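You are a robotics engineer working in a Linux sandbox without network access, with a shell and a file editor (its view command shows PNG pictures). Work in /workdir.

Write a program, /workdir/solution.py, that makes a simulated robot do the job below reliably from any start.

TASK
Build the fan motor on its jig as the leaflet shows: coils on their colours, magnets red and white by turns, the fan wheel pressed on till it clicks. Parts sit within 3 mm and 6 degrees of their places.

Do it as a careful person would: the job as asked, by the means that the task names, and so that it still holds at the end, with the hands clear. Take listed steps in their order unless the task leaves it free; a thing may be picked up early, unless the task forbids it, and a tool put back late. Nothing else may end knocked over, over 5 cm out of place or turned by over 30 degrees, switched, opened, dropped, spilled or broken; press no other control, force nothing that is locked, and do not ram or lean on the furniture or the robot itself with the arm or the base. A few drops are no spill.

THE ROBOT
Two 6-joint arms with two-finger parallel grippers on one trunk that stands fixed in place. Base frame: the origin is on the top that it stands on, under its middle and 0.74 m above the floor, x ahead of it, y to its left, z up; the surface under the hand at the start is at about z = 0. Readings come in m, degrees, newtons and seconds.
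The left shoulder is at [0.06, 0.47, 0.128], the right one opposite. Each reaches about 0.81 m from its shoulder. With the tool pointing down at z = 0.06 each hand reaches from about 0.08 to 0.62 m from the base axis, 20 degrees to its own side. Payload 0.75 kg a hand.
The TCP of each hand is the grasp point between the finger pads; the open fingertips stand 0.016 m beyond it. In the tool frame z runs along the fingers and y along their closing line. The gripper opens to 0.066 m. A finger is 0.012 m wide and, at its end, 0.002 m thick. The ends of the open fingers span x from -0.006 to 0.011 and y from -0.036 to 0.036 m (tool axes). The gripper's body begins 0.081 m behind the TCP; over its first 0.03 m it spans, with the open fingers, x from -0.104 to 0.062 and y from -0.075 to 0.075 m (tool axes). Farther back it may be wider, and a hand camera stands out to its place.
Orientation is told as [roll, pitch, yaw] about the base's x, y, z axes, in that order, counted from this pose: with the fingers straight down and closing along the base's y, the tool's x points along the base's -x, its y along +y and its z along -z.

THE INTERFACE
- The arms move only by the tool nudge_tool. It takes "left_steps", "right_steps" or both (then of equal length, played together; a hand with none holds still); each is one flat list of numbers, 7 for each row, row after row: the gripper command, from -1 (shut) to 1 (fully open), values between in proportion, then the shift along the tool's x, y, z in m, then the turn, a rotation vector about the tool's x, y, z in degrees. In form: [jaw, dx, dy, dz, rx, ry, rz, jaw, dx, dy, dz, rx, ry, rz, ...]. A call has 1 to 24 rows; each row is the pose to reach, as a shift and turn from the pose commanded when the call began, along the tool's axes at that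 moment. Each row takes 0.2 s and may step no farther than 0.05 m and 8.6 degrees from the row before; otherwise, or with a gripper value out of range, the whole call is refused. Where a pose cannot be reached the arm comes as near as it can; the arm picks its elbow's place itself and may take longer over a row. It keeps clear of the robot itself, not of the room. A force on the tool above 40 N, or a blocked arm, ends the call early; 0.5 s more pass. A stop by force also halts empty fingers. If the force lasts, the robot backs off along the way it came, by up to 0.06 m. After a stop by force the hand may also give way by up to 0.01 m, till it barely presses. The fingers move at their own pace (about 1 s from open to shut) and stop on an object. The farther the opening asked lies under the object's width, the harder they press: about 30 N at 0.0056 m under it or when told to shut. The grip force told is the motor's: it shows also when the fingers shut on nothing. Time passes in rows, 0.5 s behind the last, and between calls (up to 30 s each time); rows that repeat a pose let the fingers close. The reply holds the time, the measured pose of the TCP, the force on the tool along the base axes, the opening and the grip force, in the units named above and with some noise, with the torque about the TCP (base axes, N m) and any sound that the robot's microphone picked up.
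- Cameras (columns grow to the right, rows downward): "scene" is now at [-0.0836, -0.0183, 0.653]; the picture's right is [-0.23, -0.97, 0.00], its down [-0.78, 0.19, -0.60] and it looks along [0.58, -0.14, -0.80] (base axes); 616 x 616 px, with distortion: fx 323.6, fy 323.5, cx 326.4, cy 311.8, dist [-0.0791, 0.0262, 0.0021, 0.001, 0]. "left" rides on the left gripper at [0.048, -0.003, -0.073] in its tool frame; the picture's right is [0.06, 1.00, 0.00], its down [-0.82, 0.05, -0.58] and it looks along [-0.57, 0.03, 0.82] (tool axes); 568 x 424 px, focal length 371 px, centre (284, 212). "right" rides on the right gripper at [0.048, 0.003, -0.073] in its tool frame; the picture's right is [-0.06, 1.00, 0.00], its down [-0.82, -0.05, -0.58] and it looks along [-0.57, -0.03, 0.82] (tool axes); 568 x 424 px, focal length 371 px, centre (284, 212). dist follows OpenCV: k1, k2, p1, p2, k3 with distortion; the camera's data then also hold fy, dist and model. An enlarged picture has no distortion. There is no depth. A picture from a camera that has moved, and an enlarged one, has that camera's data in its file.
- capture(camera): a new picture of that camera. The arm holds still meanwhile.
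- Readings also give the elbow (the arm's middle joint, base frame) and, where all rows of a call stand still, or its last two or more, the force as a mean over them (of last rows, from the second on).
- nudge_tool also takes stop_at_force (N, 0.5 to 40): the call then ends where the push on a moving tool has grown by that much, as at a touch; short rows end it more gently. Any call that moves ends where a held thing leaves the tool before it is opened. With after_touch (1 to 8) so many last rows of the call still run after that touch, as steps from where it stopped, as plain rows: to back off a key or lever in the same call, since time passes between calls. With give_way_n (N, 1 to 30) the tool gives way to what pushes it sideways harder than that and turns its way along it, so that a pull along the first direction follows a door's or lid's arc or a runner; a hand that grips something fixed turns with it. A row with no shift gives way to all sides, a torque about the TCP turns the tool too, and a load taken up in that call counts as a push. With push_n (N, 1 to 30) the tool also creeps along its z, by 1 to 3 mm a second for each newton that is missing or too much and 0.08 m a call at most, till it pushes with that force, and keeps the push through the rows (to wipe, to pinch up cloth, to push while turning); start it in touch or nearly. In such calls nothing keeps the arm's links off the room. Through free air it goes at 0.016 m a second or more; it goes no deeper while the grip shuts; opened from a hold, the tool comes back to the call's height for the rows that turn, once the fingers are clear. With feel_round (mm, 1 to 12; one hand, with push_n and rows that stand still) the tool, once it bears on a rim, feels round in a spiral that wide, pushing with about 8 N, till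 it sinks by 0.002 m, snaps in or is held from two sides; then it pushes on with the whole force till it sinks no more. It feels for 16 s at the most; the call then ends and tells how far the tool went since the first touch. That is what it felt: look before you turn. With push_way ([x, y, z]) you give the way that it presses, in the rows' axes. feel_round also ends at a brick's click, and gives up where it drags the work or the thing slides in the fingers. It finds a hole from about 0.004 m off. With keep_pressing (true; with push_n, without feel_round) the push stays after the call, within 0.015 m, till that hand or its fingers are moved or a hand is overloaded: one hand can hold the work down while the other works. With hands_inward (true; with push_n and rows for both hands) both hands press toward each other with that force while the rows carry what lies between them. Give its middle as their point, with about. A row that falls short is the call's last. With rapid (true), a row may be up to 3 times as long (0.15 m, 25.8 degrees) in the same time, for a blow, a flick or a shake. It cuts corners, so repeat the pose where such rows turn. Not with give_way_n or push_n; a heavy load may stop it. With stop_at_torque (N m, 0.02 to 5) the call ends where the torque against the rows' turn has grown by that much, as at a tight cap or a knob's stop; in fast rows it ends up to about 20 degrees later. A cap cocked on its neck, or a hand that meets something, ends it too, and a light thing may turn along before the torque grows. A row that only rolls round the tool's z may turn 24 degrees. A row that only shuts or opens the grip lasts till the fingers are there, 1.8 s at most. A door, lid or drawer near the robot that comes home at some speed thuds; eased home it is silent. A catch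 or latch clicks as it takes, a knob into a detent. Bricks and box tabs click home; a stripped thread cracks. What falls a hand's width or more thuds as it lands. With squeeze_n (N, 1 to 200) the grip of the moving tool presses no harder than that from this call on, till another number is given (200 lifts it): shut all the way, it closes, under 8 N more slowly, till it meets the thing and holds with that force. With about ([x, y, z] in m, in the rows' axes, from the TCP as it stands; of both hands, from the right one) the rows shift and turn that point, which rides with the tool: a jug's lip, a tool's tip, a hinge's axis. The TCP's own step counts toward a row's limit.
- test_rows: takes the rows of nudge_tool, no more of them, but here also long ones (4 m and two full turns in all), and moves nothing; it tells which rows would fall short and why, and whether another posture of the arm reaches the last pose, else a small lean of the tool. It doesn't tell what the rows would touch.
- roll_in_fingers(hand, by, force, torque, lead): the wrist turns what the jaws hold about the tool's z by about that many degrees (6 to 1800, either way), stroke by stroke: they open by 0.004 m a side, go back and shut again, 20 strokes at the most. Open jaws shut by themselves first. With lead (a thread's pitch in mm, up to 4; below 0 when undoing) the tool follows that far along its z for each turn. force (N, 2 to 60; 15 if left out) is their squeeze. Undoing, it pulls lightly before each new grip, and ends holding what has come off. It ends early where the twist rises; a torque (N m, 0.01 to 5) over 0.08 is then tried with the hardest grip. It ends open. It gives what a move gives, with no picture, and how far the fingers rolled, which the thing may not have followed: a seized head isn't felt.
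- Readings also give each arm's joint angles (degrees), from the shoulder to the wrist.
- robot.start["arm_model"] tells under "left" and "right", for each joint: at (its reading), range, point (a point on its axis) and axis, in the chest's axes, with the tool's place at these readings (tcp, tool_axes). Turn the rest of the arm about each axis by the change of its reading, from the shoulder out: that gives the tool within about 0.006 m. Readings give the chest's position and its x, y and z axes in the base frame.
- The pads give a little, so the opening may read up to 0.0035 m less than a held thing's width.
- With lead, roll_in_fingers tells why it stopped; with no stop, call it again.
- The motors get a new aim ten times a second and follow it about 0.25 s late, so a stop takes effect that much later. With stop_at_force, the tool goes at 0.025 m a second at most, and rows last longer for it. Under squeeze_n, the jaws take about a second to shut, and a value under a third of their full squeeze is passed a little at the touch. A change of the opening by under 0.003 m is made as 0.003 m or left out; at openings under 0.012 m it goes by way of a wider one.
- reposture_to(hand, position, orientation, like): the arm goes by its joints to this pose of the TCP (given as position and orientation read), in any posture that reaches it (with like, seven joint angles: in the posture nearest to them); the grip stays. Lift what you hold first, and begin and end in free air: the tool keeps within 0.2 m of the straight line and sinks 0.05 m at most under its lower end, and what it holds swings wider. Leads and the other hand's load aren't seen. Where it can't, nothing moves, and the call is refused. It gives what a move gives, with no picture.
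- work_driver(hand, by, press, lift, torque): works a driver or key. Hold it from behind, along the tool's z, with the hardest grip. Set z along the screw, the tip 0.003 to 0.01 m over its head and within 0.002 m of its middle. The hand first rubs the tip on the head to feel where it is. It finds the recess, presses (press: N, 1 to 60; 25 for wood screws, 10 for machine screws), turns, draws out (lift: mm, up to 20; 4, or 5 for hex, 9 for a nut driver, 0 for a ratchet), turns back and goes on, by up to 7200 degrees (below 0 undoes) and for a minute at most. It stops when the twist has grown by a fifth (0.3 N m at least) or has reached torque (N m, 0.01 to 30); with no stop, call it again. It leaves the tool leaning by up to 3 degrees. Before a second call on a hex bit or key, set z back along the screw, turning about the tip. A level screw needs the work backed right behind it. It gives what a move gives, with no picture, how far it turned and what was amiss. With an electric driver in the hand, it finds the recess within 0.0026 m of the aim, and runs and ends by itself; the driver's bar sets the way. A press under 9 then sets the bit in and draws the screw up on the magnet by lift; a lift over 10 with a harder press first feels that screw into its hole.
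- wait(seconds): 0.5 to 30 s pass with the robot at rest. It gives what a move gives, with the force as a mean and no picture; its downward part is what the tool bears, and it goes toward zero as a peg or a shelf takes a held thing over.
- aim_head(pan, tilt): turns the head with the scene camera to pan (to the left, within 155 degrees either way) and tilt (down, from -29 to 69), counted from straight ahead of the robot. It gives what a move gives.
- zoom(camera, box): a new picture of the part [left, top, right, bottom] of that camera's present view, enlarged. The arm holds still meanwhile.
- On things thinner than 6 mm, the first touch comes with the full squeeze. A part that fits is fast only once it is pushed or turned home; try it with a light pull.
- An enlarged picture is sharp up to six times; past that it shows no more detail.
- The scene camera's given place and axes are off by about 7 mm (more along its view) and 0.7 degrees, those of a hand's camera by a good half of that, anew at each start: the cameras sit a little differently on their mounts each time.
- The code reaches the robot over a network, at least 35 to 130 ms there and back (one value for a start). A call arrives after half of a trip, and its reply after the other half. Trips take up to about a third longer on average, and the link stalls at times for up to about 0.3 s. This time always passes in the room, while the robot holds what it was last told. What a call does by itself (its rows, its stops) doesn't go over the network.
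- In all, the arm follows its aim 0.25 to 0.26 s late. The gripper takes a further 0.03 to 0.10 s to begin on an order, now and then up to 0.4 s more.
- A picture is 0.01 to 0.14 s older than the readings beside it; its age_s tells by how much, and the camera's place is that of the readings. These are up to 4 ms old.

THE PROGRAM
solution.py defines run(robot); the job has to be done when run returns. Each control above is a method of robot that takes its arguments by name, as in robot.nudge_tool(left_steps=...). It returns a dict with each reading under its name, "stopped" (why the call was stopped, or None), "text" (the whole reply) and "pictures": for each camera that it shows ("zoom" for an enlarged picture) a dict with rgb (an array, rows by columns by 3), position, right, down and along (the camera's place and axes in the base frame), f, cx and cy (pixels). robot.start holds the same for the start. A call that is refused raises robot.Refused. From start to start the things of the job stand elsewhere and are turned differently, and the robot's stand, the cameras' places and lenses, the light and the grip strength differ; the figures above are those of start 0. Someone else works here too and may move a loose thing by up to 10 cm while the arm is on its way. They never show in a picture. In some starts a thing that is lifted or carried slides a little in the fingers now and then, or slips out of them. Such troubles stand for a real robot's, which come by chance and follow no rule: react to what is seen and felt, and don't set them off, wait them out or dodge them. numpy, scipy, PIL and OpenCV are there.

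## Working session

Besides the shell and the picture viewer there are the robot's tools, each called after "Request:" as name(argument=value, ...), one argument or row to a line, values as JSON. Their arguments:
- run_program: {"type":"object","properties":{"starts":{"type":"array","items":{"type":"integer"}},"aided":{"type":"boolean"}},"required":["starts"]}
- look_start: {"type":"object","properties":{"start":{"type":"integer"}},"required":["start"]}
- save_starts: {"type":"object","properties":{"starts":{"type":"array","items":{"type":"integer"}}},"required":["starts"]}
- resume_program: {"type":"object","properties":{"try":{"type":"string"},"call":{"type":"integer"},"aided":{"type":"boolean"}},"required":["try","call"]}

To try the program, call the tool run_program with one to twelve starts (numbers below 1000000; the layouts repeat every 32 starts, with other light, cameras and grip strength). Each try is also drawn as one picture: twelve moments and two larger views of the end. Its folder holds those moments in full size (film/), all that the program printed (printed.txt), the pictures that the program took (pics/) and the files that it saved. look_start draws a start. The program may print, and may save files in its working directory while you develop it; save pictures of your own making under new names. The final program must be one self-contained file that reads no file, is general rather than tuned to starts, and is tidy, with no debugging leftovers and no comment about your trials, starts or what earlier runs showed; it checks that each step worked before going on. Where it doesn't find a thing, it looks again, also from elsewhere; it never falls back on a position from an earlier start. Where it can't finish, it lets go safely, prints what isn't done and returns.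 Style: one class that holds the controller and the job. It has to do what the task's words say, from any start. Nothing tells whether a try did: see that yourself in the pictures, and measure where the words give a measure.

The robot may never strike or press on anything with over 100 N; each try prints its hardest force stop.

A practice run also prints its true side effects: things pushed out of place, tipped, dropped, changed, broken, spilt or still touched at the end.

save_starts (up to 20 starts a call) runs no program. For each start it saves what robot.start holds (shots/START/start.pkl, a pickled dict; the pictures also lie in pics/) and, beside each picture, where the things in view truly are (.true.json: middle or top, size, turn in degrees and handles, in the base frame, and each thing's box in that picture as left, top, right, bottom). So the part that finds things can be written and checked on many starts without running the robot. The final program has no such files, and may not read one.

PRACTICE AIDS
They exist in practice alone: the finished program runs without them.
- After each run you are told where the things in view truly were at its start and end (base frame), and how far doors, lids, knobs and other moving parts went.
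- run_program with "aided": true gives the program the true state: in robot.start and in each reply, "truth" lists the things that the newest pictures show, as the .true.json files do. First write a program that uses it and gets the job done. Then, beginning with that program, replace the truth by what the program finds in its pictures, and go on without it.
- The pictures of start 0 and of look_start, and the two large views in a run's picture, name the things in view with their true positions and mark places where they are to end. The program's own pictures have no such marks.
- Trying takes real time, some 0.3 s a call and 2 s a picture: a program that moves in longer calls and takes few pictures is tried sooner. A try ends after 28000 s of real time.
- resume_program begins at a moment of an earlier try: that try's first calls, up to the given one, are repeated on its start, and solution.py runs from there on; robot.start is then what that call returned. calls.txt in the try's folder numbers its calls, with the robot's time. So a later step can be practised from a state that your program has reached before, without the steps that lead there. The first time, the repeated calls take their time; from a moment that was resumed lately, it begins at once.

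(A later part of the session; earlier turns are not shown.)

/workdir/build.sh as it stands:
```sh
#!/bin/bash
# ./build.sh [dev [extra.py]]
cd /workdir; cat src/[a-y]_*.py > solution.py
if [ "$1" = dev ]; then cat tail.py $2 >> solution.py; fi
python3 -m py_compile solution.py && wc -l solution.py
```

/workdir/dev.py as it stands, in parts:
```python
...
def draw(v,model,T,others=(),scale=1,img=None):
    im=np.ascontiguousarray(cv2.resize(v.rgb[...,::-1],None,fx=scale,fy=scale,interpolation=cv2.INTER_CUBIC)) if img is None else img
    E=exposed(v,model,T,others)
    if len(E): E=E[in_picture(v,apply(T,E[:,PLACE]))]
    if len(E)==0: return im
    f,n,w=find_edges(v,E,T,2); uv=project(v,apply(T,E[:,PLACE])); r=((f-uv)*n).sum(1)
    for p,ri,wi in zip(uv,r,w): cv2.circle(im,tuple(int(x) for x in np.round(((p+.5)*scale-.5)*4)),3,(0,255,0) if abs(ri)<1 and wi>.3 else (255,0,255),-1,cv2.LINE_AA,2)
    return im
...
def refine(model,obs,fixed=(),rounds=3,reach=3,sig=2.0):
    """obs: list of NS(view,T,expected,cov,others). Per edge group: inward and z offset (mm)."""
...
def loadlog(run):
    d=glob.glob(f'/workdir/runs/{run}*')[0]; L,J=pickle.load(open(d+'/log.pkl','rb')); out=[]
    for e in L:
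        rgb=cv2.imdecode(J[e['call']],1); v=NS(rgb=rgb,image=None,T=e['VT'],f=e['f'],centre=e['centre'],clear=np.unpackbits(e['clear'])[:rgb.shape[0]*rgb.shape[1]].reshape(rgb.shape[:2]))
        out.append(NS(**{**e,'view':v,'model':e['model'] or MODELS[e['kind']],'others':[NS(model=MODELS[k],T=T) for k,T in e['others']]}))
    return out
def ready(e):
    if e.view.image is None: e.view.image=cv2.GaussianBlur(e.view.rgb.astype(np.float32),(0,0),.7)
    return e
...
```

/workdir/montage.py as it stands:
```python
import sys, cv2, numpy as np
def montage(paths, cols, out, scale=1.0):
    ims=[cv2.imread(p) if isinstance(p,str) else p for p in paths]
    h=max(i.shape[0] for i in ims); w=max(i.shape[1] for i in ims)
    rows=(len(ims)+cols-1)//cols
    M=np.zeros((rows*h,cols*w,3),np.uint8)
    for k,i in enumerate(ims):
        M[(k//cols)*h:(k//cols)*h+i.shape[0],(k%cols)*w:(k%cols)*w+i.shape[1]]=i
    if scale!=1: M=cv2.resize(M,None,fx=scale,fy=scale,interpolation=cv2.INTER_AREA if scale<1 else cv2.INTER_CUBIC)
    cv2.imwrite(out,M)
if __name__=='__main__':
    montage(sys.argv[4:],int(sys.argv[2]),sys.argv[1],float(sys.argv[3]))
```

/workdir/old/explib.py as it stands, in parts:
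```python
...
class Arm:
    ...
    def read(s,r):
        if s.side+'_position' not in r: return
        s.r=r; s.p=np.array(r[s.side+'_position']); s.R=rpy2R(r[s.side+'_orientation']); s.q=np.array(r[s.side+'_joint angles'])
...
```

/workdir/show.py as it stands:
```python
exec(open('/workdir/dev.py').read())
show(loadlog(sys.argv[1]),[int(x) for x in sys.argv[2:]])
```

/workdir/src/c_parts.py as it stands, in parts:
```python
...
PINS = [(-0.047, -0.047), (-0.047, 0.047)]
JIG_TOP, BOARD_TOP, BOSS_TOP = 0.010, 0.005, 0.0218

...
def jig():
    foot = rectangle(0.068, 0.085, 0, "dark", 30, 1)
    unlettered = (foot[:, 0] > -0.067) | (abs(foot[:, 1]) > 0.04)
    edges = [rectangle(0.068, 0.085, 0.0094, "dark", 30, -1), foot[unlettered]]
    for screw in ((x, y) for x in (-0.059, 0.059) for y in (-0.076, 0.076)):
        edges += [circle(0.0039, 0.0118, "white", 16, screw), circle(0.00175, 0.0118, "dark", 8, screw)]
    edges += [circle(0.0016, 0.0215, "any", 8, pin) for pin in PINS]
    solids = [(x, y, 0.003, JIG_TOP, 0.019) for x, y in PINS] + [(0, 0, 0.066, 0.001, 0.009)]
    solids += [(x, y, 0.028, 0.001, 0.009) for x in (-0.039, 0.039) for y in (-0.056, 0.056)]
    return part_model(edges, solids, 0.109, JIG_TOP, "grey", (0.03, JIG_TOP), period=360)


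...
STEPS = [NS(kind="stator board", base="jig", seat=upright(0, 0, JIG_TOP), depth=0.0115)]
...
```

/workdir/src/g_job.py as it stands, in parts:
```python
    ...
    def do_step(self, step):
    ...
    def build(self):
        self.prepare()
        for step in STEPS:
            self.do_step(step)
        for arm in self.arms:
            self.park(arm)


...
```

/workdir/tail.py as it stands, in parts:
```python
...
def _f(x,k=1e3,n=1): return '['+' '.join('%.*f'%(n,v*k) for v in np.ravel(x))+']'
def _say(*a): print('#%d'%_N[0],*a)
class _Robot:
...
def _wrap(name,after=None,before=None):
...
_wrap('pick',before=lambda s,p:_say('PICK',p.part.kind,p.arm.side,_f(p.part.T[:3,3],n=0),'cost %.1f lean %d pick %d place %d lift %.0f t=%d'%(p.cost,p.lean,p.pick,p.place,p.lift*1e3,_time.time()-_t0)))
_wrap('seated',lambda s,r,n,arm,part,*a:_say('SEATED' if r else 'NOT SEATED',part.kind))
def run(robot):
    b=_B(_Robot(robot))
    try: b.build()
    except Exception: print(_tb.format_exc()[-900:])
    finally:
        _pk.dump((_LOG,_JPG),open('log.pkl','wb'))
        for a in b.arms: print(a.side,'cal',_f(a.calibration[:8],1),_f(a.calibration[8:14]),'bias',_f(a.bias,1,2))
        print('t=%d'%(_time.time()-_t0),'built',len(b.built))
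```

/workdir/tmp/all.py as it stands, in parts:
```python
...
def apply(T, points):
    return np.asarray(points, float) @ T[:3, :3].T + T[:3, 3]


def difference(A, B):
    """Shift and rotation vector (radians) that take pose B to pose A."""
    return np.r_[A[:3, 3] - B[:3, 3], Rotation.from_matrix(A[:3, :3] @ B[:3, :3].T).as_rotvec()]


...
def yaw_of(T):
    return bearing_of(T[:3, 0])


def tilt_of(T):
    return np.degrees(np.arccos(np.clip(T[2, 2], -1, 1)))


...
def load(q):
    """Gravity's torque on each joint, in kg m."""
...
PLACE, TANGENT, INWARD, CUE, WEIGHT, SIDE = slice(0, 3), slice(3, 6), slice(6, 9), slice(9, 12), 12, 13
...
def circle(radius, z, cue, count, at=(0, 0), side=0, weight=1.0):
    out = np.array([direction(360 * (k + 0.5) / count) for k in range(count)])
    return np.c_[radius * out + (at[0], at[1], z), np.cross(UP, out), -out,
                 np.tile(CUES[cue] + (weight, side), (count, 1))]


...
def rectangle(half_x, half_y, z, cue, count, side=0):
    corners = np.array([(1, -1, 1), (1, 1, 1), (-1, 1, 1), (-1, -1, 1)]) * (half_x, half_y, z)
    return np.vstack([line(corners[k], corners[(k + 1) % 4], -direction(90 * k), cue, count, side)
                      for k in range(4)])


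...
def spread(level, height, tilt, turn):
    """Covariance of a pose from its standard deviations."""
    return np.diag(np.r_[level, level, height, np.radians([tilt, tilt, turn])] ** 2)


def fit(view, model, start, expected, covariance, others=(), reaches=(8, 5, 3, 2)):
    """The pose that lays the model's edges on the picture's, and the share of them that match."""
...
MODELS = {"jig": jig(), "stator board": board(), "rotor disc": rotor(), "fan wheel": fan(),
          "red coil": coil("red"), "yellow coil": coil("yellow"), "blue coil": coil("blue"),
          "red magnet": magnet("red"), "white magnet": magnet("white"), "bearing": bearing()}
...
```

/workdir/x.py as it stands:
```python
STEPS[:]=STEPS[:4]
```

View /workdir/tmp/m.png

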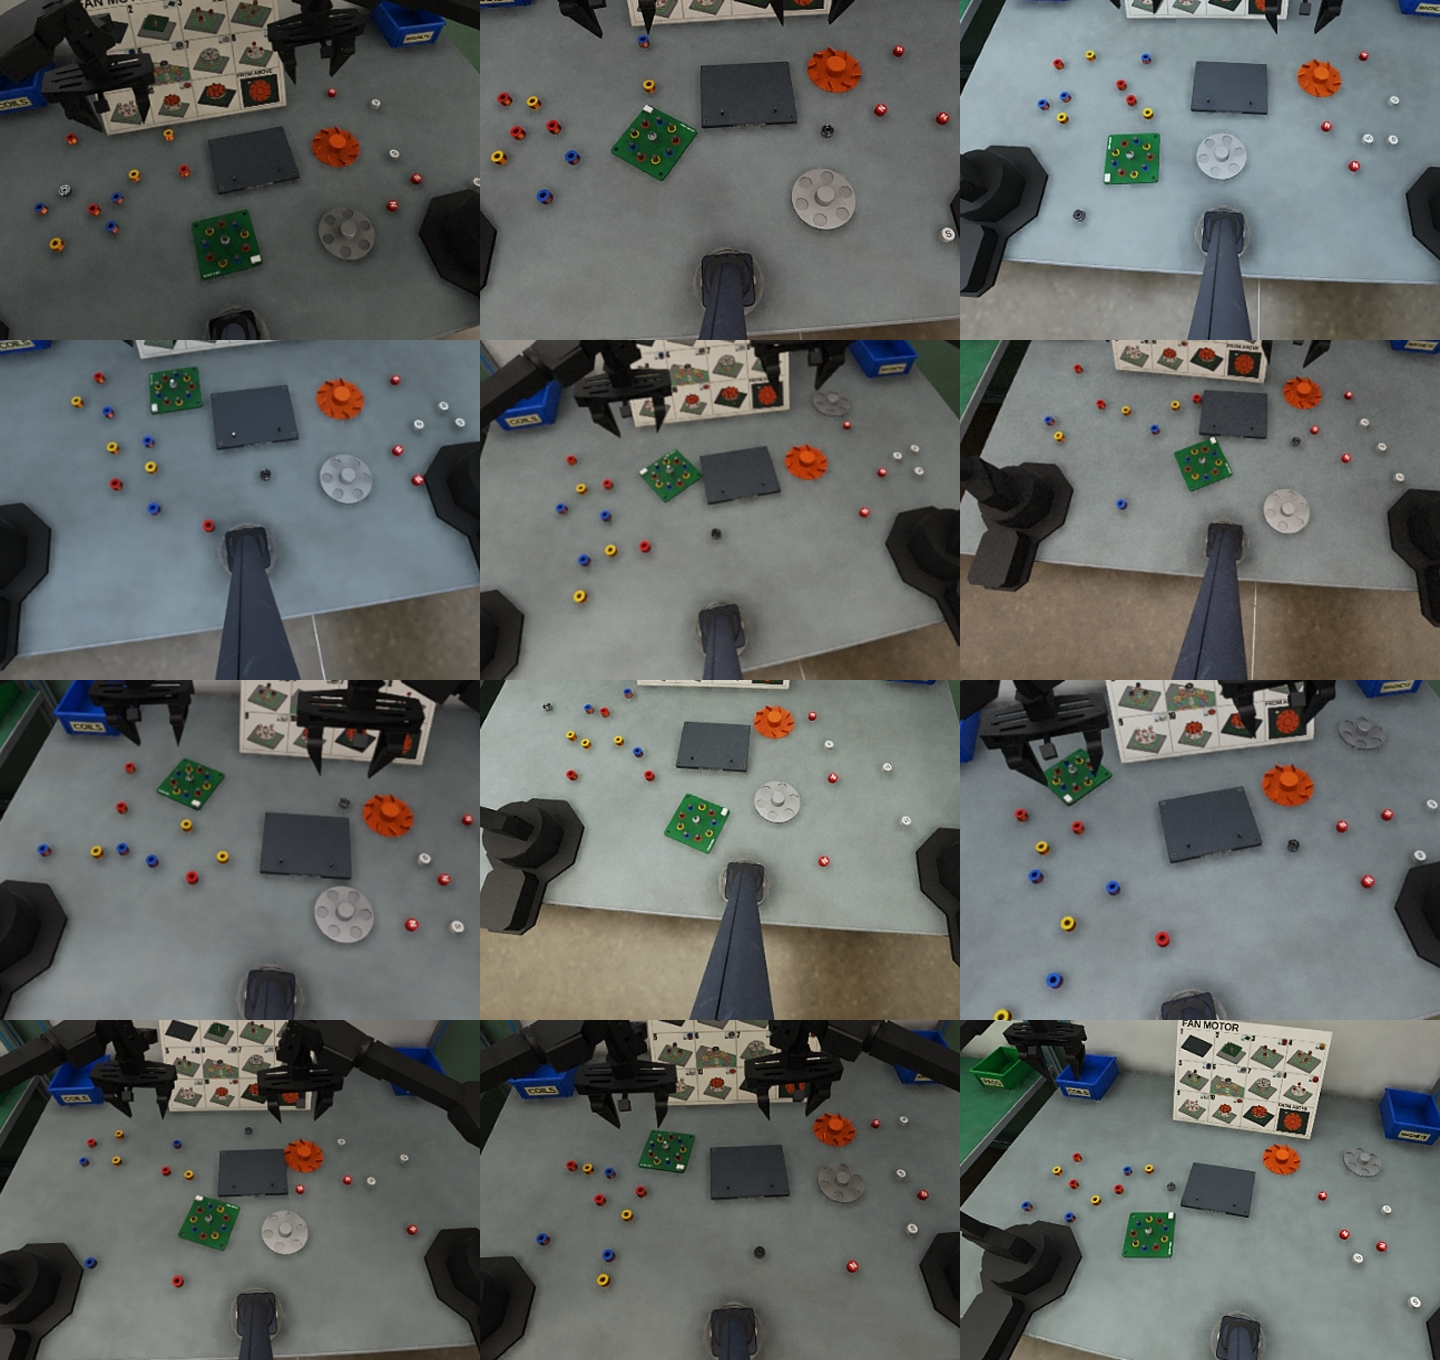

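```bash
cd /workdir && cat > tmp/r1.py <<'E'
exec(open('dev.py').read())
L=loadlog('013')
obs=[]
for e in L:
    if e.kind=='jig' and e.score>.8 and e.call!=56:
        ready(e); obs.append(NS(view=e.view,T=e.T,expected=e.T,cov=spread(.003,.003,1,1),others=e.others))
print(len(obs))
m=refine(MODELS['jig'],obs,fixed=[])
E
python3 tmp/r1.py
python3 -c "
import cv2
im=cv2.imread('start0/pics/000_scene.png'); print(im[335,320], im[335,355], cv2.imread('shots/0/pics/000_scene.png')[335,320])"
```

```text
8
0 [ 0.00 -0.33 -0.33 -0.33  1.00  1.00  0.00  1.00] out,dz [-0.01  0.00] sd [ 0.51  1.96] n 7 match 0.97 strength 0.97
1 [ 0.00 -0.33 -0.33 -0.33  1.00  1.00  1.00  0.00] out,dz [ 0.02 -0.00] sd [ 0.35  1.98] n 14 match 0.95 strength 0.95
2 [ 9.40 -0.33 -0.33 -0.33  1.00 -1.00  0.00  1.00] out,dz [ 0.09 -0.25] sd [ 0.23  0.77] n 266 match 0.97 strength 0.97
3 [ 9.40 -0.33 -0.33 -0.33  1.00 -1.00  1.00  0.00] out,dz [-0.08  0.02] sd [ 0.21  0.71] n 241 match 0.99 strength 0.99
4 [11.80 -0.33 -0.33 -0.33  1.00  0.00  0.00  0.00] out,dz [-0.03  0.04] sd [ 0.06  0.69] n 136 match 0.99 strength 0.99
5 [ 11.80   0.33   0.33   0.33   1.00   0.00   0.00   0.00] out,dz [-0.03  0.13] sd [ 0.05  0.69] n 272 match 0.92 strength 0.92
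6 [ 21.50   0.00   0.00   0.00   1.00   0.00   0.00   0.00] out,dz [ 0.06  0.14] sd [ 0.07  0.70] n 96 match 0.78 strength 0.95
[43 41 37] [43 40 37] [43 41 37]
```

```bash
cd /workdir && python3 - <<'E'
s=open('src/c_parts.py').read()
s=s.replace("JIG_TOP, BOARD_TOP, BOSS_TOP = 0.010,","JIG_TOP, BOARD_TOP, BOSS_TOP = 0.012,")
s=s.replace("0.085, 0.0094,","0.085, 0.0104,").replace("0.0118,","0.0128,").replace("circle(0.0016, 0.0215","circle(0.0016, 0.0225")
s=s.replace("JIG_TOP, 0.019)","JIG_TOP, 0.02)").replace("0.001, 0.009)","0.001, 0.01)")
open('src/c_parts.py','w').write(s)
s=open('tail.py').read()
s=s.replace("_wrap('seated',lambda s,r,n,arm,part,*a:_say('SEATED' if r else 'NOT SEATED',part.kind))","""def _truth(s,part):
    t=[t for t in getattr(s.robot,'truth',[]) if part.kind.split()[-1] in t['name'] and norm(np.subtract(t['centre'][:2],part.T[:2,3]))<.02+.02*(not part.model.small)]
    return [(x['centre'],x.get('foot_top_z'),x.get('yaw'),x.get('tilt')) for x in t]
_wrap('seated',lambda s,r,n,arm,part,*a:_say('SEATED' if r else 'NOT SEATED',part.kind,_f(part.T[:3,3]),int(yaw_of(part.T)),_truth(s,part)))
_STATES=[]; _RESUME=None
def _save(s,*a):
    for t in s.loose+s.built: t.model=None
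    _STATES.append((_N[0],len(s.built),_pk.dumps({k:v for k,v in vars(s).items() if k!='robot'})))
    for t in s.loose+s.built: t.model=MODELS[t.kind]
_wrap('do_step',before=_save)""")
s=s.replace("""    b=_B(_Robot(robot))
    try: b.build()
""","""    if _RESUME:
        b=_B.__new__(_B); b.robot=_Robot(robot); vars(b).update(_pk.loads(_RESUME[2])); _N[0]=_RESUME[0]
        for t in b.loose+b.built: t.model=MODELS[t.kind]
        b.prepare=lambda:None
    else: b=_B(_Robot(robot))
    try: b.build()
""")
s=s.replace("_pk.dump((_LOG,_JPG),open('log.pkl','wb'))","_pk.dump((_LOG,_JPG),open('log.pkl','wb')); _pk.dump(_STATES,open('states.pkl','wb'))")
open('tail.py','w').write(s)
s=open('src/g_job.py').read()
s=s.replace("""        for step in STEPS:
            self.do_step(step)
""","""        for step in STEPS[len(self.built) - 1:]:
            self.do_step(step)
""")
open('src/g_job.py','w').write(s)
open('resume.py','w').write('''import sys,glob,pickle,os
# resume.py RUN NBUILT [extra.py]: dev build that goes on from the state with NBUILT things built
d=glob.glob(f"/workdir/runs/{sys.argv[1]}*")[0]
st=[s for s in pickle.load(open(d+"/states.pkl","rb")) if s[1]==int(sys.argv[2])][0]
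open("/workdir/tmp/res.py","w").write("_RESUME=%r\\n"%(st,)+(open(sys.argv[3]).read() if len(sys.argv)>3 else ""))
os.system("/workdir/build.sh dev tmp/res.py"); print("try",os.path.basename(d),"call",st[0])
''')
E
./build.sh dev; tail -5 runs/013_start3/calls.txt | cut -c1-200
```

```text
1032 solution.py
139 148.9 s nudge_tool
140 149.8 s nudge_tool
141 149.9 s capture
142 151.4 s nudge_tool
143 153.4 s reposture_to
```

Request:
run_program(
  starts=[3],
  aided=true,
)

```text
start 3: the program ran to its end; ended at 169 s after 154 calls; force stops 0; side effects: fm coil is still touched; picture: runs/014_start3/film.png
truly, at the start (base frame, m): stator board middle [0.387, 0.113, 0.017], turned 1.0 degrees; red coil middle [0.063, 0.065, 0.008], turned -155.0 degrees; yellow coil middle [0.198, 0.168, 0.008], turned -102.0 degrees; blue coil middle [0.259, 0.172, 0.008], turned 103.0 degrees; red coil middle [0.173, 0.239, 0.008], turned -67.0 degrees; yellow coil middle [0.384, 0.328, 0.008], turned -96.0 degrees; blue coil middle [0.111, 0.166, 0.008], turned -25.0 degrees; red coil middle [0.444, 0.282, 0.008], turned 9.0 degrees; yellow coil middle [0.256, 0.246, 0.008], turned 176.0 degrees; blue coil middle [0.346, 0.258, 0.008], turned -122.0 degrees; double row bearing middle [0.151, -0.054, 0.006], turned 70.0 degrees; rotor disc middle [0.121, -0.211, 0.014], turned -38.0 degrees; red magnet middle [0.095, -0.351, 0.007], turned 118.0 degrees; white magnet middle [0.217, -0.392, 0.007], turned -28.0 degrees; red magnet middle [0.165, -0.331, 0.007], turned 41.0 degrees; white magnet middle [0.255, -0.463, 0.007], turned 59.0 degrees
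truly, at the end (base frame, m): stator board middle [0.29, -0.05, 0.029], turned -90.0 degrees; red coil middle [0.31, -0.083, 0.025], turned -133.0 degrees; yellow coil middle [0.198, 0.168, 0.008], turned -102.0 degrees; blue coil middle [0.259, 0.172, 0.008], turned 103.0 degrees; red coil middle [0.252, -0.051, 0.025], turned -77.0 degrees; yellow coil middle [0.384, 0.328, 0.008], turned -96.0 degrees; blue coil middle [0.111, 0.166, 0.008], turned -25.0 degrees; red coil middle [0.31, -0.018, 0.025], turned 29.0 degrees; yellow coil middle [0.256, 0.245, 0.008], turned 176.0 degrees; blue coil middle [0.346, 0.258, 0.008], turned -122.0 degrees; double row bearing middle [0.151, -0.054, 0.006], turned 70.0 degrees; rotor disc middle [0.121, -0.211, 0.014], turned -38.0 degrees; red magnet middle [0.095, -0.351, 0.007], turned 118.0 degrees; white magnet middle [0.217, -0.392, 0.007], turned -28.0 degrees; red magnet middle [0.165, -0.331, 0.007], turned 41.0 degrees; white magnet middle [0.255, -0.463, 0.007], turned 59.0 degrees
built stator board s0.97 n223 [0.4 -0.0 0.1] [-0.0 0.0 -0.0]
#120    lock seated red coil s0.97 n74 [-0.0 -0.3 1.6] [0.1 0.2 0.0]
#120 SEATED red coil [306.4 -88.6 16.7] 20 [([0.31, -0.083, 0.025], [0.017, 0.033], -133.0, 0)]
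#120 PICK red coil left [445 269 0] cost 0.4 lean 8 pick -40 place -20 lift 0 t=115
#124    lock locate_loose red coil s0.98 n78 [1.2 4.7 0.2] [0.1 -0.1 0.0]
#126    lock locate_loose red coil s0.91 n73 [-0.1 -0.2 0.4] [-0.4 -0.6 0.0]
#128    settle 2 [-0.3 -1.0 0.7]
#129    gap 0.0 -> 19.9
#131    lock locate_held red coil s0.82 n53 [-1.1 0.7 0.6] [-0.7 -0.7 -0.0]
#135    lock locate_built stator board s0.93 n108 [-0.5 -0.3 -0.0] [-0.0 -0.1 -0.0]
#135    lock locate_held red coil s0.91 n59 [-0.1 0.0 0.2] [-0.3 -0.1 -0.0]
#137    settle 2 [0.4 -0.1 0.7]
#138    lock locate_built stator board s0.94 n88 [-0.1 0.1 0.1] [-0.0 0.0 -0.0]
#138    lock locate_held red coil s0.85 n55 [-0.0 0.0 0.1] [0.0 -0.1 -0.0]
#141    settle 3 [-0.4 -0.2 0.6]
#142    lower [-0.0 -0.0 1.7] F [-1.3, -0.1, 6.0]
#143    gap 25.9 -> 25.7
#146    lock locate_built stator board s0.95 n180 [-0.4 0.2 -0.1] [0.1 0.0 -0.1]
#146    lock seated red coil s0.88 n71 [-0.0 -0.1 0.6] [-0.1 -1.1 -0.0]
#146 SEATED red coil [307.3 -22.8 16.8] 22 [([0.31, -0.018, 0.025], [0.017, 0.033], 29.0, 0)]
#146 PICK yellow coil left [258 236 0] cost 0.7 lean 15 pick -50 place -70 lift 0 t=135
#148    lock locate_loose yellow coil s0.99 n81 [0.0 5.8 -0.2] [-0.0 -0.1 -0.0]
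#150    lock locate_loose yellow coil s0.91 n74 [0.2 -0.4 0.1] [-0.6 -0.7 0.0]
#153    settle 3 [-0.7 0.6 -1.1]
#154    gap 0.0 -> 19.5
Traceback (most recent call last):
  File "solution.py", line 1027, in run
    try: b.build()
         ~~~~~~~^^
  File "solution.py", line 957, in build
    self.do_step(step)
    ~~~~~~~~~~~~^^^^^^
  File "solution.py", line 1000, in g
    try: r=f(s,*a,**k)
           ~^^^^^^^^^^
  File "solution.py", line 950, in do_step
    self.pick(plan)
    ~~~~~~~~~^^^^^^
  File "solution.py", line 1000, in g
    try: r=f(s,*a,**k)
           ~^^^^^^^^^^
  File "solution.py", line 877, in pick
    self.loose.remove(part)
    ~~~~~~~~~~~~~~~~~^^^^^^
ValueError: The truth value of an array with more than one element is ambiguous. Use a.any() or a.all()

left cal [-1.8 0.3 0.0 3.2 0.0 2.4 -0.1 -0.5] [6.5 -5.2 1.6 -0.1 -0.2 -0.2] bias [0.09 -0.18 0.31 -0.09 -0.20 0.08]
right cal [-0.2 -0.1 0.2 -1.4 0.5 -1.8 0.2 0.8] [-3.9 -1.9 0.7 -0.8 0.4 -0.1] bias [0.06 -0.09 0.16 -0.00 0.08 -0.01]
t=141 built 5
```

```bash
cd /workdir && sed -i 's/        self.loose.remove(part)/        self.loose = [other for other in self.loose if other is not part]/' src/g_job.py && python3 resume.py 014 5
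```

```text
1033 solution.py
try 014_start3 call 146
```

Request:
resume_program(
  try="014_start3",
  call=146,
  aided=true,
)

```text
start 3: the program ran to its end; ended at 159 s after 0 calls; force stops 0; side effects: none; picture: runs/015_start3/film.png
truly, at the start (base frame, m): stator board middle [0.387, 0.113, 0.017], turned 1.0 degrees; red coil middle [0.063, 0.065, 0.008], turned -155.0 degrees; yellow coil middle [0.198, 0.168, 0.008], turned -102.0 degrees; blue coil middle [0.259, 0.172, 0.008], turned 103.0 degrees; red coil middle [0.173, 0.239, 0.008], turned -67.0 degrees; yellow coil middle [0.384, 0.328, 0.008], turned -96.0 degrees; blue coil middle [0.111, 0.166, 0.008], turned -25.0 degrees; red coil middle [0.444, 0.282, 0.008], turned 9.0 degrees; yellow coil middle [0.256, 0.246, 0.008], turned 176.0 degrees; blue coil middle [0.346, 0.258, 0.008], turned -122.0 degrees; double row bearing middle [0.151, -0.054, 0.006], turned 70.0 degrees; rotor disc middle [0.121, -0.211, 0.014], turned -38.0 degrees; red magnet middle [0.095, -0.351, 0.007], turned 118.0 degrees; white magnet middle [0.217, -0.392, 0.007], turned -28.0 degrees; red magnet middle [0.165, -0.331, 0.007], turned 41.0 degrees; white magnet middle [0.255, -0.463, 0.007], turned 59.0 degrees
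truly, at the end (base frame, m): stator board middle [0.29, -0.05, 0.029], turned -90.0 degrees; red coil middle [0.31, -0.083, 0.025], turned -133.0 degrees; yellow coil middle [0.198, 0.168, 0.008], turned -102.0 degrees; blue coil middle [0.259, 0.172, 0.008], turned 103.0 degrees; red coil middle [0.252, -0.051, 0.025], turned -77.0 degrees; yellow coil middle [0.384, 0.328, 0.008], turned -96.0 degrees; blue coil middle [0.111, 0.166, 0.008], turned -25.0 degrees; red coil middle [0.31, -0.018, 0.025], turned 29.0 degrees; yellow coil middle [0.256, 0.246, 0.008], turned 176.0 degrees; blue coil middle [0.346, 0.258, 0.008], turned -122.0 degrees; double row bearing middle [0.151, -0.054, 0.006], turned 70.0 degrees; rotor disc middle [0.121, -0.211, 0.014], turned -38.0 degrees; red magnet middle [0.095, -0.351, 0.007], turned 118.0 degrees; white magnet middle [0.217, -0.392, 0.007], turned -28.0 degrees; red magnet middle [0.165, -0.331, 0.007], turned 41.0 degrees; white magnet middle [0.255, -0.463, 0.007], turned 59.0 degrees
Traceback (most recent call last):
  File "solution.py", line 1027, in run
    try: b.build()
         ~~~~~~~^^
  File "solution.py", line 957, in build
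    self.do_step(step)
    ~~~~~~~~~~~~^^^^^^
  File "solution.py", line 998, in g
    if before: before(s,*a,**k)
               ~~~~~~^^^^^^^^^^
  File "solution.py", line 1018, in _save
    _STATES.append((_N[0],len(s.built),_pk.dumps({k:v for k,v in vars(s).items() if k!='robot'})))
                                       ~~~~~~~~~^^^^^^^^^^^^^^^^^^^^^^^^^^^^^^^^^^^^^^^^^^^^^^^^
AttributeError: Can't get local object 'run.<locals>.<lambda>'

left cal [-1.8 0.2 0.0 3.2 0.0 2.4 -0.1 -0.3] [6.6 -5.3 1.5 -0.1 -0.1 -0.2] bias [-0.02 -0.22 0.34 -0.01 -0.05 -0.02]
right cal [-0.2 -0.1 0.2 -1.4 0.5 -1.8 0.2 0.8] [-3.9 -1.9 0.7 -0.8 0.4 -0.1] bias [0.06 -0.09 0.16 -0.00 0.08 -0.01]
t=97 built 5
```

```bash
cd /workdir && python3 - <<'E'
s=open('tail.py').read()
s=s.replace("if k!='robot'}","if k not in('robot','prepare')}")
s=s.replace("def _say(*a): print('#%d'%_N[0],*a)","_TXT=open('log.txt','w',buffering=1)\ndef _say(*a): print('#%d'%_N[0],*a,file=_TXT)")
s=s.replace("""        for a in b.arms: print(a.side,'cal'""","""        for a in b.arms: _say(a.side,'cal'""")
s=s.replace("[-900:])","[-400:]); _say(_tb.format_exc())")
open('tail.py','w').write(s)
E
python3 resume.py 014 5
```

```text
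1034 solution.py
try 014_start3 call 146
```

Request:
resume_program(
  try="014_start3",
  call=146,
  aided=true,
)

```text
start 3: the program ran to its end; ended at 409 s after 255 calls; force stops 0; side effects: none; picture: runs/016_start3/film.png
truly, at the start (base frame, m): stator board middle [0.387, 0.113, 0.017], turned 1.0 degrees; red coil middle [0.063, 0.065, 0.008], turned -155.0 degrees; yellow coil middle [0.198, 0.168, 0.008], turned -102.0 degrees; blue coil middle [0.259, 0.172, 0.008], turned 103.0 degrees; red coil middle [0.173, 0.239, 0.008], turned -67.0 degrees; yellow coil middle [0.384, 0.328, 0.008], turned -96.0 degrees; blue coil middle [0.111, 0.166, 0.008], turned -25.0 degrees; red coil middle [0.444, 0.282, 0.008], turned 9.0 degrees; yellow coil middle [0.256, 0.246, 0.008], turned 176.0 degrees; blue coil middle [0.346, 0.258, 0.008], turned -122.0 degrees; double row bearing middle [0.151, -0.054, 0.006], turned 70.0 degrees; rotor disc middle [0.121, -0.211, 0.014], turned -38.0 degrees; red magnet middle [0.095, -0.351, 0.007], turned 118.0 degrees; white magnet middle [0.217, -0.392, 0.007], turned -28.0 degrees; red magnet middle [0.165, -0.331, 0.007], turned 41.0 degrees; white magnet middle [0.255, -0.463, 0.007], turned 59.0 degrees
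truly, at the end (base frame, m): stator board middle [0.29, -0.05, 0.029], turned -90.0 degrees; yellow coil middle [0.283, -0.013, 0.025], turned -52.0 degrees; blue coil middle [0.261, -0.026, 0.025], turned 43.0 degrees; red coil middle [0.252, -0.051, 0.025], turned -76.0 degrees; yellow coil middle [0.326, -0.064, 0.025], turned -164.0 degrees; blue coil middle [0.284, -0.088, 0.025], turned 25.0 degrees; red coil middle [0.309, -0.018, 0.025], turned 30.0 degrees; yellow coil middle [0.262, -0.075, 0.025], turned 156.0 degrees; blue coil middle [0.326, -0.037, 0.025], turned -141.0 degrees; double row bearing middle [0.29, -0.05, 0.041], turned 50.0 degrees; rotor disc middle [0.291, -0.051, 0.048], turned -34.0 degrees; red magnet middle [0.095, -0.351, 0.007], turned 118.0 degrees; white magnet middle [0.217, -0.392, 0.007], turned -28.0 degrees; red magnet middle [0.256, -0.067, 0.045], turned 47.0 degrees; white magnet middle [0.255, -0.463, 0.007], turned 59.0 degrees; red magnet middle [0.294, -0.013, 0.045], turned -27.0 degrees
le "solution.py", line 873, in pick
    self.settle(arm, grip(), 0.001, 0.0012, pace=0.01)
    ~~~~~~~~~~~^^^^^^^^^^^^^^^^^^^^^^^^^^^^^^^^^^^^^^^
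  File "solution.py", line 1001, in g
    try: r=f(s,*a,**k)
           ~^^^^^^^^^^
  File "solution.py", line 608, in settle
    raise RuntimeError(f"the {arm.side} hand does not get to its place")
RuntimeError: the right hand does not get to its place

t=245 built 15
```

```bash
cd /workdir && grep -E "PICK|SEATED|lower|TEXT|lock seated" runs/016_start3/log.txt | cut -c1-170 | head -60; grep -A12 "PICK red magnet" runs/016_start3/log.txt | tail -14 | cut -c1-150
```

```text
#146 PICK yellow coil left [258 236 0] cost 0.7 lean 15 pick -50 place -70 lift 0 t=1
#167    lower [0.1 -0.1 1.4] F [-0.7, 0.4, 7.1]
#171    lock seated yellow coil s0.87 n62 [0.1 -0.1 0.4] [-0.5 -0.4 -0.0]
#171 SEATED yellow coil [258.4 -79.4 16.6] -18 [([0.262, -0.075, 0.025], [0.017, 0.033], 155.0, 0)]
#171 PICK yellow coil left [387 317 0] cost 1.1 lean 15 pick -20 place -90 lift 0 t=22
#189    lower [0.3 0.7 1.5] F [-0.2, -1.2, 4.2]
#193    lock seated yellow coil s0.93 n77 [-0.0 -0.3 0.0] [-0.2 -0.0 0.0]
#193 SEATED yellow coil [323.3 -68.9 16.7] -67 [([0.31, -0.083, 0.025], [0.017, 0.033], -133.0, 0), ([0.326, -0.064, 0.025], [0.017, 0.033], -165.0, 0)]
#193 PICK yellow coil left [201 161 0] cost 0.3 lean 0 pick -70 place -20 lift 0 t=45
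#213    lower [-0.5 -0.3 1.4] F [1.6, -2.4, 6.1]
#217    lock seated yellow coil s1.00 n79 [-0.3 -0.3 0.5] [-0.2 -0.2 -0.0]
#217 SEATED yellow coil [281.6 -17.9 16.8] 50 [([0.283, -0.013, 0.025], [0.017, 0.033], -52.0, 0)]
#217 PICK blue coil left [116 159 0] cost 1.9 lean 21 pick -80 place -30 lift 0 t=68
#233    lower [-0.4 -0.7 1.4] F [-1.4, -0.9, 5.4]
#237    lock seated blue coil s0.97 n66 [-0.5 -0.2 0.4] [0.2 -0.5 -0.0]
#237 SEATED blue coil [280.7 -92.8 16.6] 50 [([0.284, -0.088, 0.025], [0.017, 0.033], 25.0, 0)]
#237 PICK blue coil left [349 246 0] cost 0.5 lean 8 pick -40 place -60 lift 0 t=90
#259    lower [-0.5 0.4 1.6] F [-1.0, 1.3, 6.4]
#263    lock seated blue coil s0.94 n72 [-0.5 0.1 0.8] [-0.0 0.1 0.0]
#263 SEATED blue coil [323.6 -42.8 16.8] -19 [([0.325, -0.037, 0.025], [0.017, 0.033], -141.0, 0)]
#263 PICK blue coil left [264 164 0] cost 0.2 lean 0 pick -60 place -120 lift 0 t=111
#280    lower [0.9 0.6 2.1] F [-0.5, 0.5, 8.4]
#284    lock seated blue coil s0.91 n73 [0.6 0.3 1.1] [0.2 0.0 -0.0]
#284 SEATED blue coil [258.9 -30.7 16.7] -59 [([0.261, -0.026, 0.025], [0.017, 0.033], 43.0, 0)]
#284 PICK bearing right [152 -58 0] cost 0.0 lean 0 pick 80 place 60 lift 0 t=130
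#307    lower [-0.5 0.7 -0.6] F [0.4, 2.5, 5.7]
#311    lock seated bearing s0.71 n92 [1.1 0.5 -2.6] [0.9 -1.6 0.0]
#311 NOT SEATED bearing [287.7 -55.5 33.6] -21 [([0.29, -0.051, 0.041], [0.035, 0.047], 51.0, 0)]
#313 PICK rotor disc right [120 -212 0] cost 0.0 lean 0 pick 70 place 78 lift 0 t=156
#332    lower [0.4 3.8 10.7] F [-1.2, -0.4, 12.6]
#333    lower [0.4 4.3 11.4] F [-0.9, -0.2, 15.2]
#334    lower [0.5 4.3 12.2] F [-1.0, 1.3, 14.4]
#335    lower [0.0 3.9 12.4] F [-2.8, -3.3, 13.8]
#339    lock seated rotor disc s0.89 n202 [0.2 -1.2 -0.5] [0.0 0.0 -3.7]
#339 SEATED rotor disc [287.9 -56.7 34.3] 55 [([0.29, -0.051, 0.048], [0.035, 0.062], -33.0, 0)]
#339 PICK red magnet right [332 -379 0] cost 8.1 lean 0 pick 20 place 60 lift 0 t=186
#359    lower [0.0 0.1 0.1] F [-0.5, -0.1, 2.3]
#363    lock seated red magnet s1.00 n35 [0.5 0.5 -1.7] [-0.2 0.5 0.0]
#363 SEATED red magnet [291.6 -18.9 37.4] 36 []
#363 PICK red magnet right [161 -328 0] cost 9.0 lean 0 pick 60 place 70 lift 0 t=209
#383    lower [-0.6 0.4 0.9] F [-0.4, 0.0, 5.7]
#387    lock seated red magnet s0.97 n34 [-0.3 0.6 -1.5] [-0.3 0.2 0.0]
#387 SEATED red magnet [253.7 -72.8 37.4] 9 [([0.256, -0.067, 0.045], [0.038, 0.052], 47.0, 0)]
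#387 PICK red magnet right [93 -349 0] cost 10.1 lean 0 pick 80 place 60 lift 0 t=233
--
#387 PICK red magnet right [93 -349 0] cost 10.1 lean 0 pick 80 place 60 lift 0 t=233
#389    lock locate_loose red magnet s0.94 n51 [-3.2 -5.0 -0.2] [0.2 -0.2 0.0]
#391    lock locate_loose red magnet s0.97 n53 [-0.6 0.2 0.2] [-0.5 -0.0 -0.0]
#401 Traceback (most recent call last):
  File "solution.py", line 1028, in run
    try: b.build()
         ~~~~~~~^^
  File "solution.py", line 957, in build
    self.do_step(step)
    ~~~~~~~~~~~~^^^^^^
  File "solution.py", line 1001, in g
    try: r=f(s,*a,**k)
           ~^^^^^^^^^^
```

View /workdir/runs/016_start3/film.png

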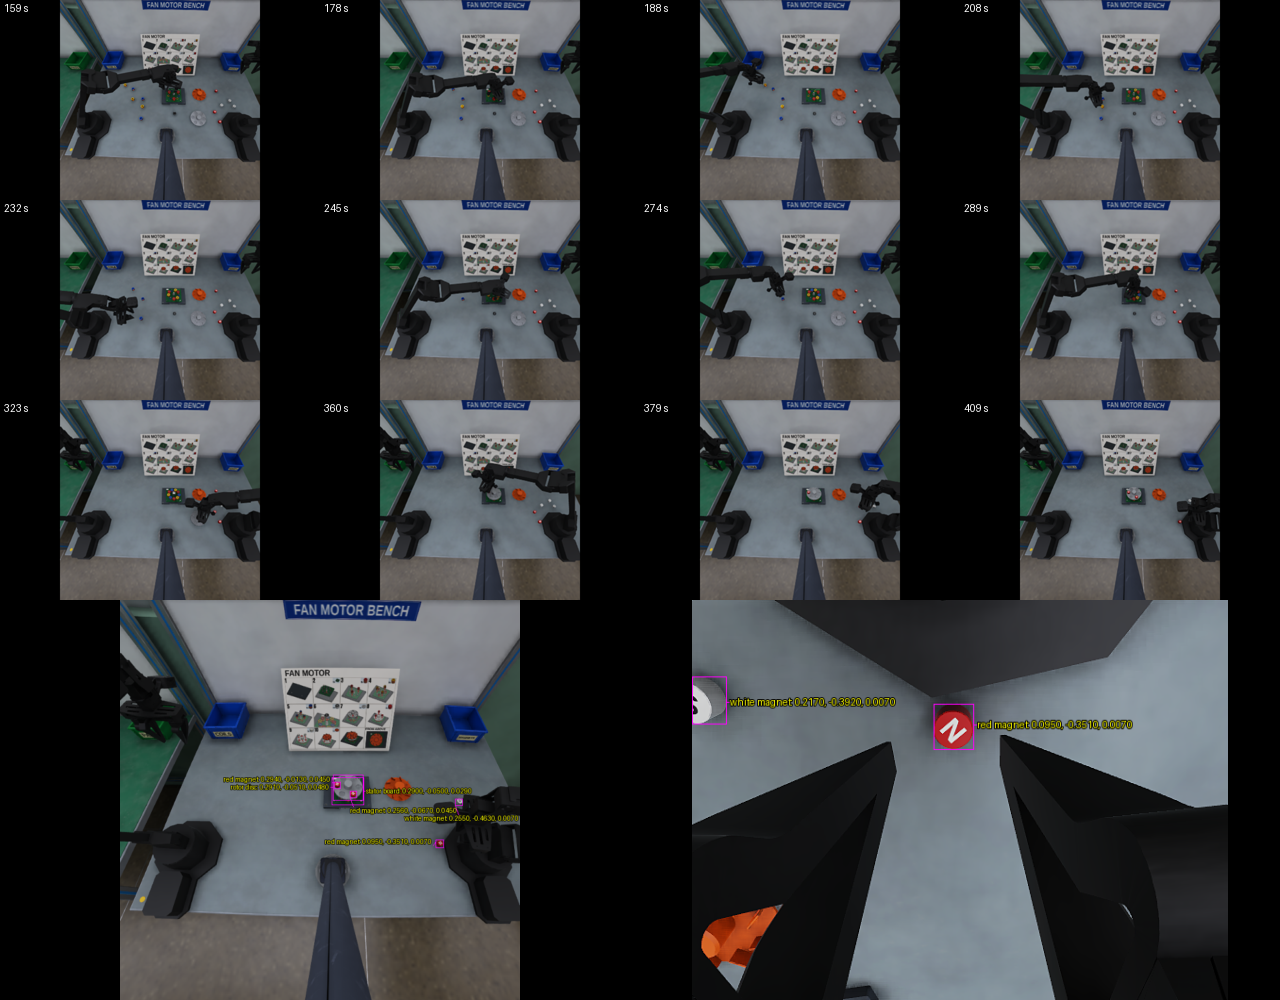

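```bash
cd /workdir && awk '/PICK bearing/,/PICK red magnet/' runs/016_start3/log.txt | cut -c1-130; python3 show.py 016 296 303 311 318 327 339 
```

```text
#284 PICK bearing right [152 -58 0] cost 0.0 lean 0 pick 80 place 60 lift 0 t=130
#288    lock locate_loose bearing s0.75 n103 [-3.4 1.1 -0.3] [-0.3 0.9 -1.3]
#290    lock locate_loose bearing s0.59 n81 [-0.6 -0.0 -0.6] [0.3 1.0 -0.0]
#291    settle 1 [-0.2 -0.8 -0.6]
#292    gap 0.0 -> 20.7
#294    lock locate_held bearing s0.61 n66 [-0.3 0.2 -0.5] [2.5 0.8 0.0]
#297    lock locate_built stator board s0.93 n92 [-0.1 0.2 0.3] [-0.0 0.1 0.1]
#297    lock locate_held bearing s0.66 n74 [0.5 0.5 -0.9] [0.8 -0.5 0.0]
#301    settle 4 [-0.0 0.0 0.1]
#302    lock locate_built stator board s0.98 n94 [-0.1 -0.2 0.2] [-0.0 0.1 0.0]
#302    lock locate_held bearing s0.65 n73 [0.1 0.1 -0.2] [0.1 -0.2 -0.0]
#306    settle 4 [0.2 -0.2 0.1]
#307    lower [-0.5 0.7 -0.6] F [0.4, 2.5, 5.7]
#308    gap 26.7 -> 26.5
#311    lock locate_built stator board s0.95 n119 [-0.3 -0.1 0.0] [-0.0 0.1 -0.0]
#311    lock seated bearing s0.71 n92 [1.1 0.5 -2.6] [0.9 -1.6 0.0]
#311 NOT SEATED bearing [287.7 -55.5 33.6] -21 [([0.29, -0.051, 0.041], [0.035, 0.047], 51.0, 0)]
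#313    lock locate_built stator board s0.96 n110 [0.2 0.3 0.1] [0.1 0.0 0.1]
#313 PICK rotor disc right [120 -212 0] cost 0.0 lean 0 pick 70 place 78 lift 0 t=156
#315    lock locate_loose rotor disc s0.96 n216 [-2.9 -0.7 0.8] [0.3 -0.1 0.1]
#317    lock locate_loose rotor disc s0.80 n145 [-0.5 0.9 0.1] [0.3 -0.1 0.2]
#320    settle 3 [-0.2 -0.5 -0.3]
#321    gap 0.0 -> 28.9
#323    lock locate_held rotor disc s0.72 n113 [-0.4 0.1 -0.0] [0.0 -0.1 -0.2]
#326    lock locate_built stator board s0.00 n0 [0.0 0.0 0.0] [0.0 0.0 0.0]
#326    lock locate_held rotor disc s0.73 n116 [0.0 -0.1 0.0] [0.1 0.2 0.2]
#327    settle 1 [0.5 -0.1 -0.8]
#328    lock locate_built stator board s0.00 n0 [0.0 0.0 0.0] [0.0 0.0 0.0]
#328    lock locate_held rotor disc s0.74 n117 [-0.0 -0.0 0.0] [-0.0 0.0 0.0]
#331    settle 3 [0.4 -0.2 -0.1]
#332    lower [0.4 3.8 10.7] F [-1.2, -0.4, 12.6]
#333    lower [0.4 4.3 11.4] F [-0.9, -0.2, 15.2]
#334    lower [0.5 4.3 12.2] F [-1.0, 1.3, 14.4]
#335    lower [0.0 3.9 12.4] F [-2.8, -3.3, 13.8]
#336    gap 34.9 -> 35.1
#339    lock locate_built stator board s0.84 n15 [0.2 -0.6 -0.2] [-0.1 -0.0 0.1]
#339    lock seated rotor disc s0.89 n202 [0.2 -1.2 -0.5] [0.0 0.0 -3.7]
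#339 SEATED rotor disc [287.9 -56.7 34.3] 55 [([0.29, -0.051, 0.048], [0.035, 0.062], -33.0, 0)]
#339 PICK red magnet right [332 -379 0] cost 8.1 lean 0 pick 20 place 60 lift 0 t=186
```

```bash
cd /workdir && python3 show.py 016 290 302 311 313 328 339 
```

```text
(no output)
```

View /workdir/tmp/m.png

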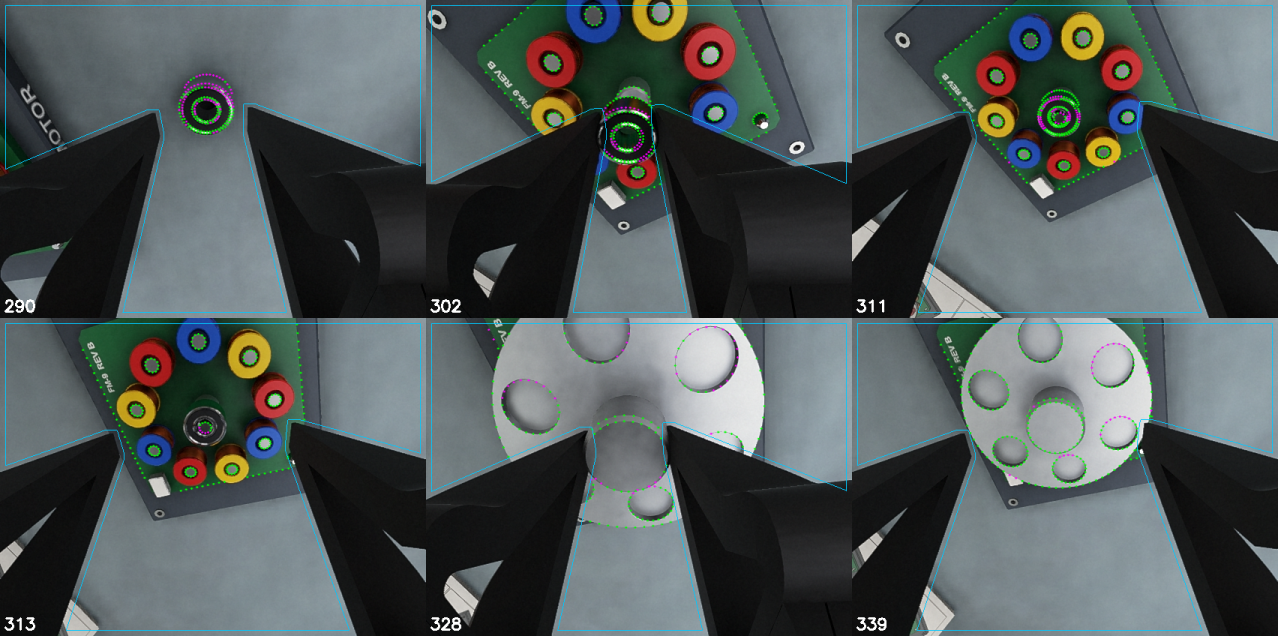

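```bash
cd /workdir && cat > tmp/r2.py <<'E'
exec(open('dev.py').read())
L=loadlog('016')
st=pickle.load(open(glob.glob('runs/016*')[0]+'/states.pkl','rb'))
S=pickle.loads([s for s in st if s[1]==12][0][2])
jigT=S['built'][0].T
ims=[]
for c in (326,328):
    e=ready([e for e in L if e.call==c and e.kind=='stator board'][0]); h=[e for e in L if e.call==c and e.kind=='rotor disc'][0]
    rel=inv(e.expected)@jigT
    J=np.vstack([rectangle(0.068, 0.085, 0.0104, "dark", 90, -1),rectangle(0.068, 0.085, 0., "dark", 90, 1)])
    J[:,PLACE]=apply(rel,J[:,PLACE])
    B=np.vstack([rectangle(0.056, 0.056, BOARD_TOP, "green", 72, -1), rectangle(0.056, 0.056, 0, "green", 72, 1)])
    m=NS(**{**vars(MODELS['stator board']),'edges':np.vstack([J,B])})
    r=fit(e.view,m,e.expected,e.expected,spread(.002,.001,.2,.2),e.others,(12,8,5,3,2))
    print(c,r.score,r.count,difference(r.T,e.expected)*[1e3,1e3,1e3,57,57,57],np.sqrt(np.diag(r.covariance))[:3]*1e3)
    print('held rel board',(inv(r.T)@h.T)[:3,3]*1e3, tilt_of(inv(r.T)@h.T))
    ims.append(draw(e.view,m,r.T,e.others))
montage(ims,2,'tmp/m.png',1)
E
python3 tmp/r2.py
```

```text
326 0.716441539850266 21.493246195507982 [ 0.39 -0.00 -0.16  0.01 -0.02  0.01] [ 0.15  2.00  0.31]
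held rel board [ 1.03 -0.92 56.51] 0.17597856578694135
328 0.7848222499168297 64.35542449318004 [ 0.01 -0.50 -0.32  0.01 -0.05 -0.00] [ 0.12  0.56  0.22]
held rel board [  1.23   0.53  39.98] 0.3845819479175731
```

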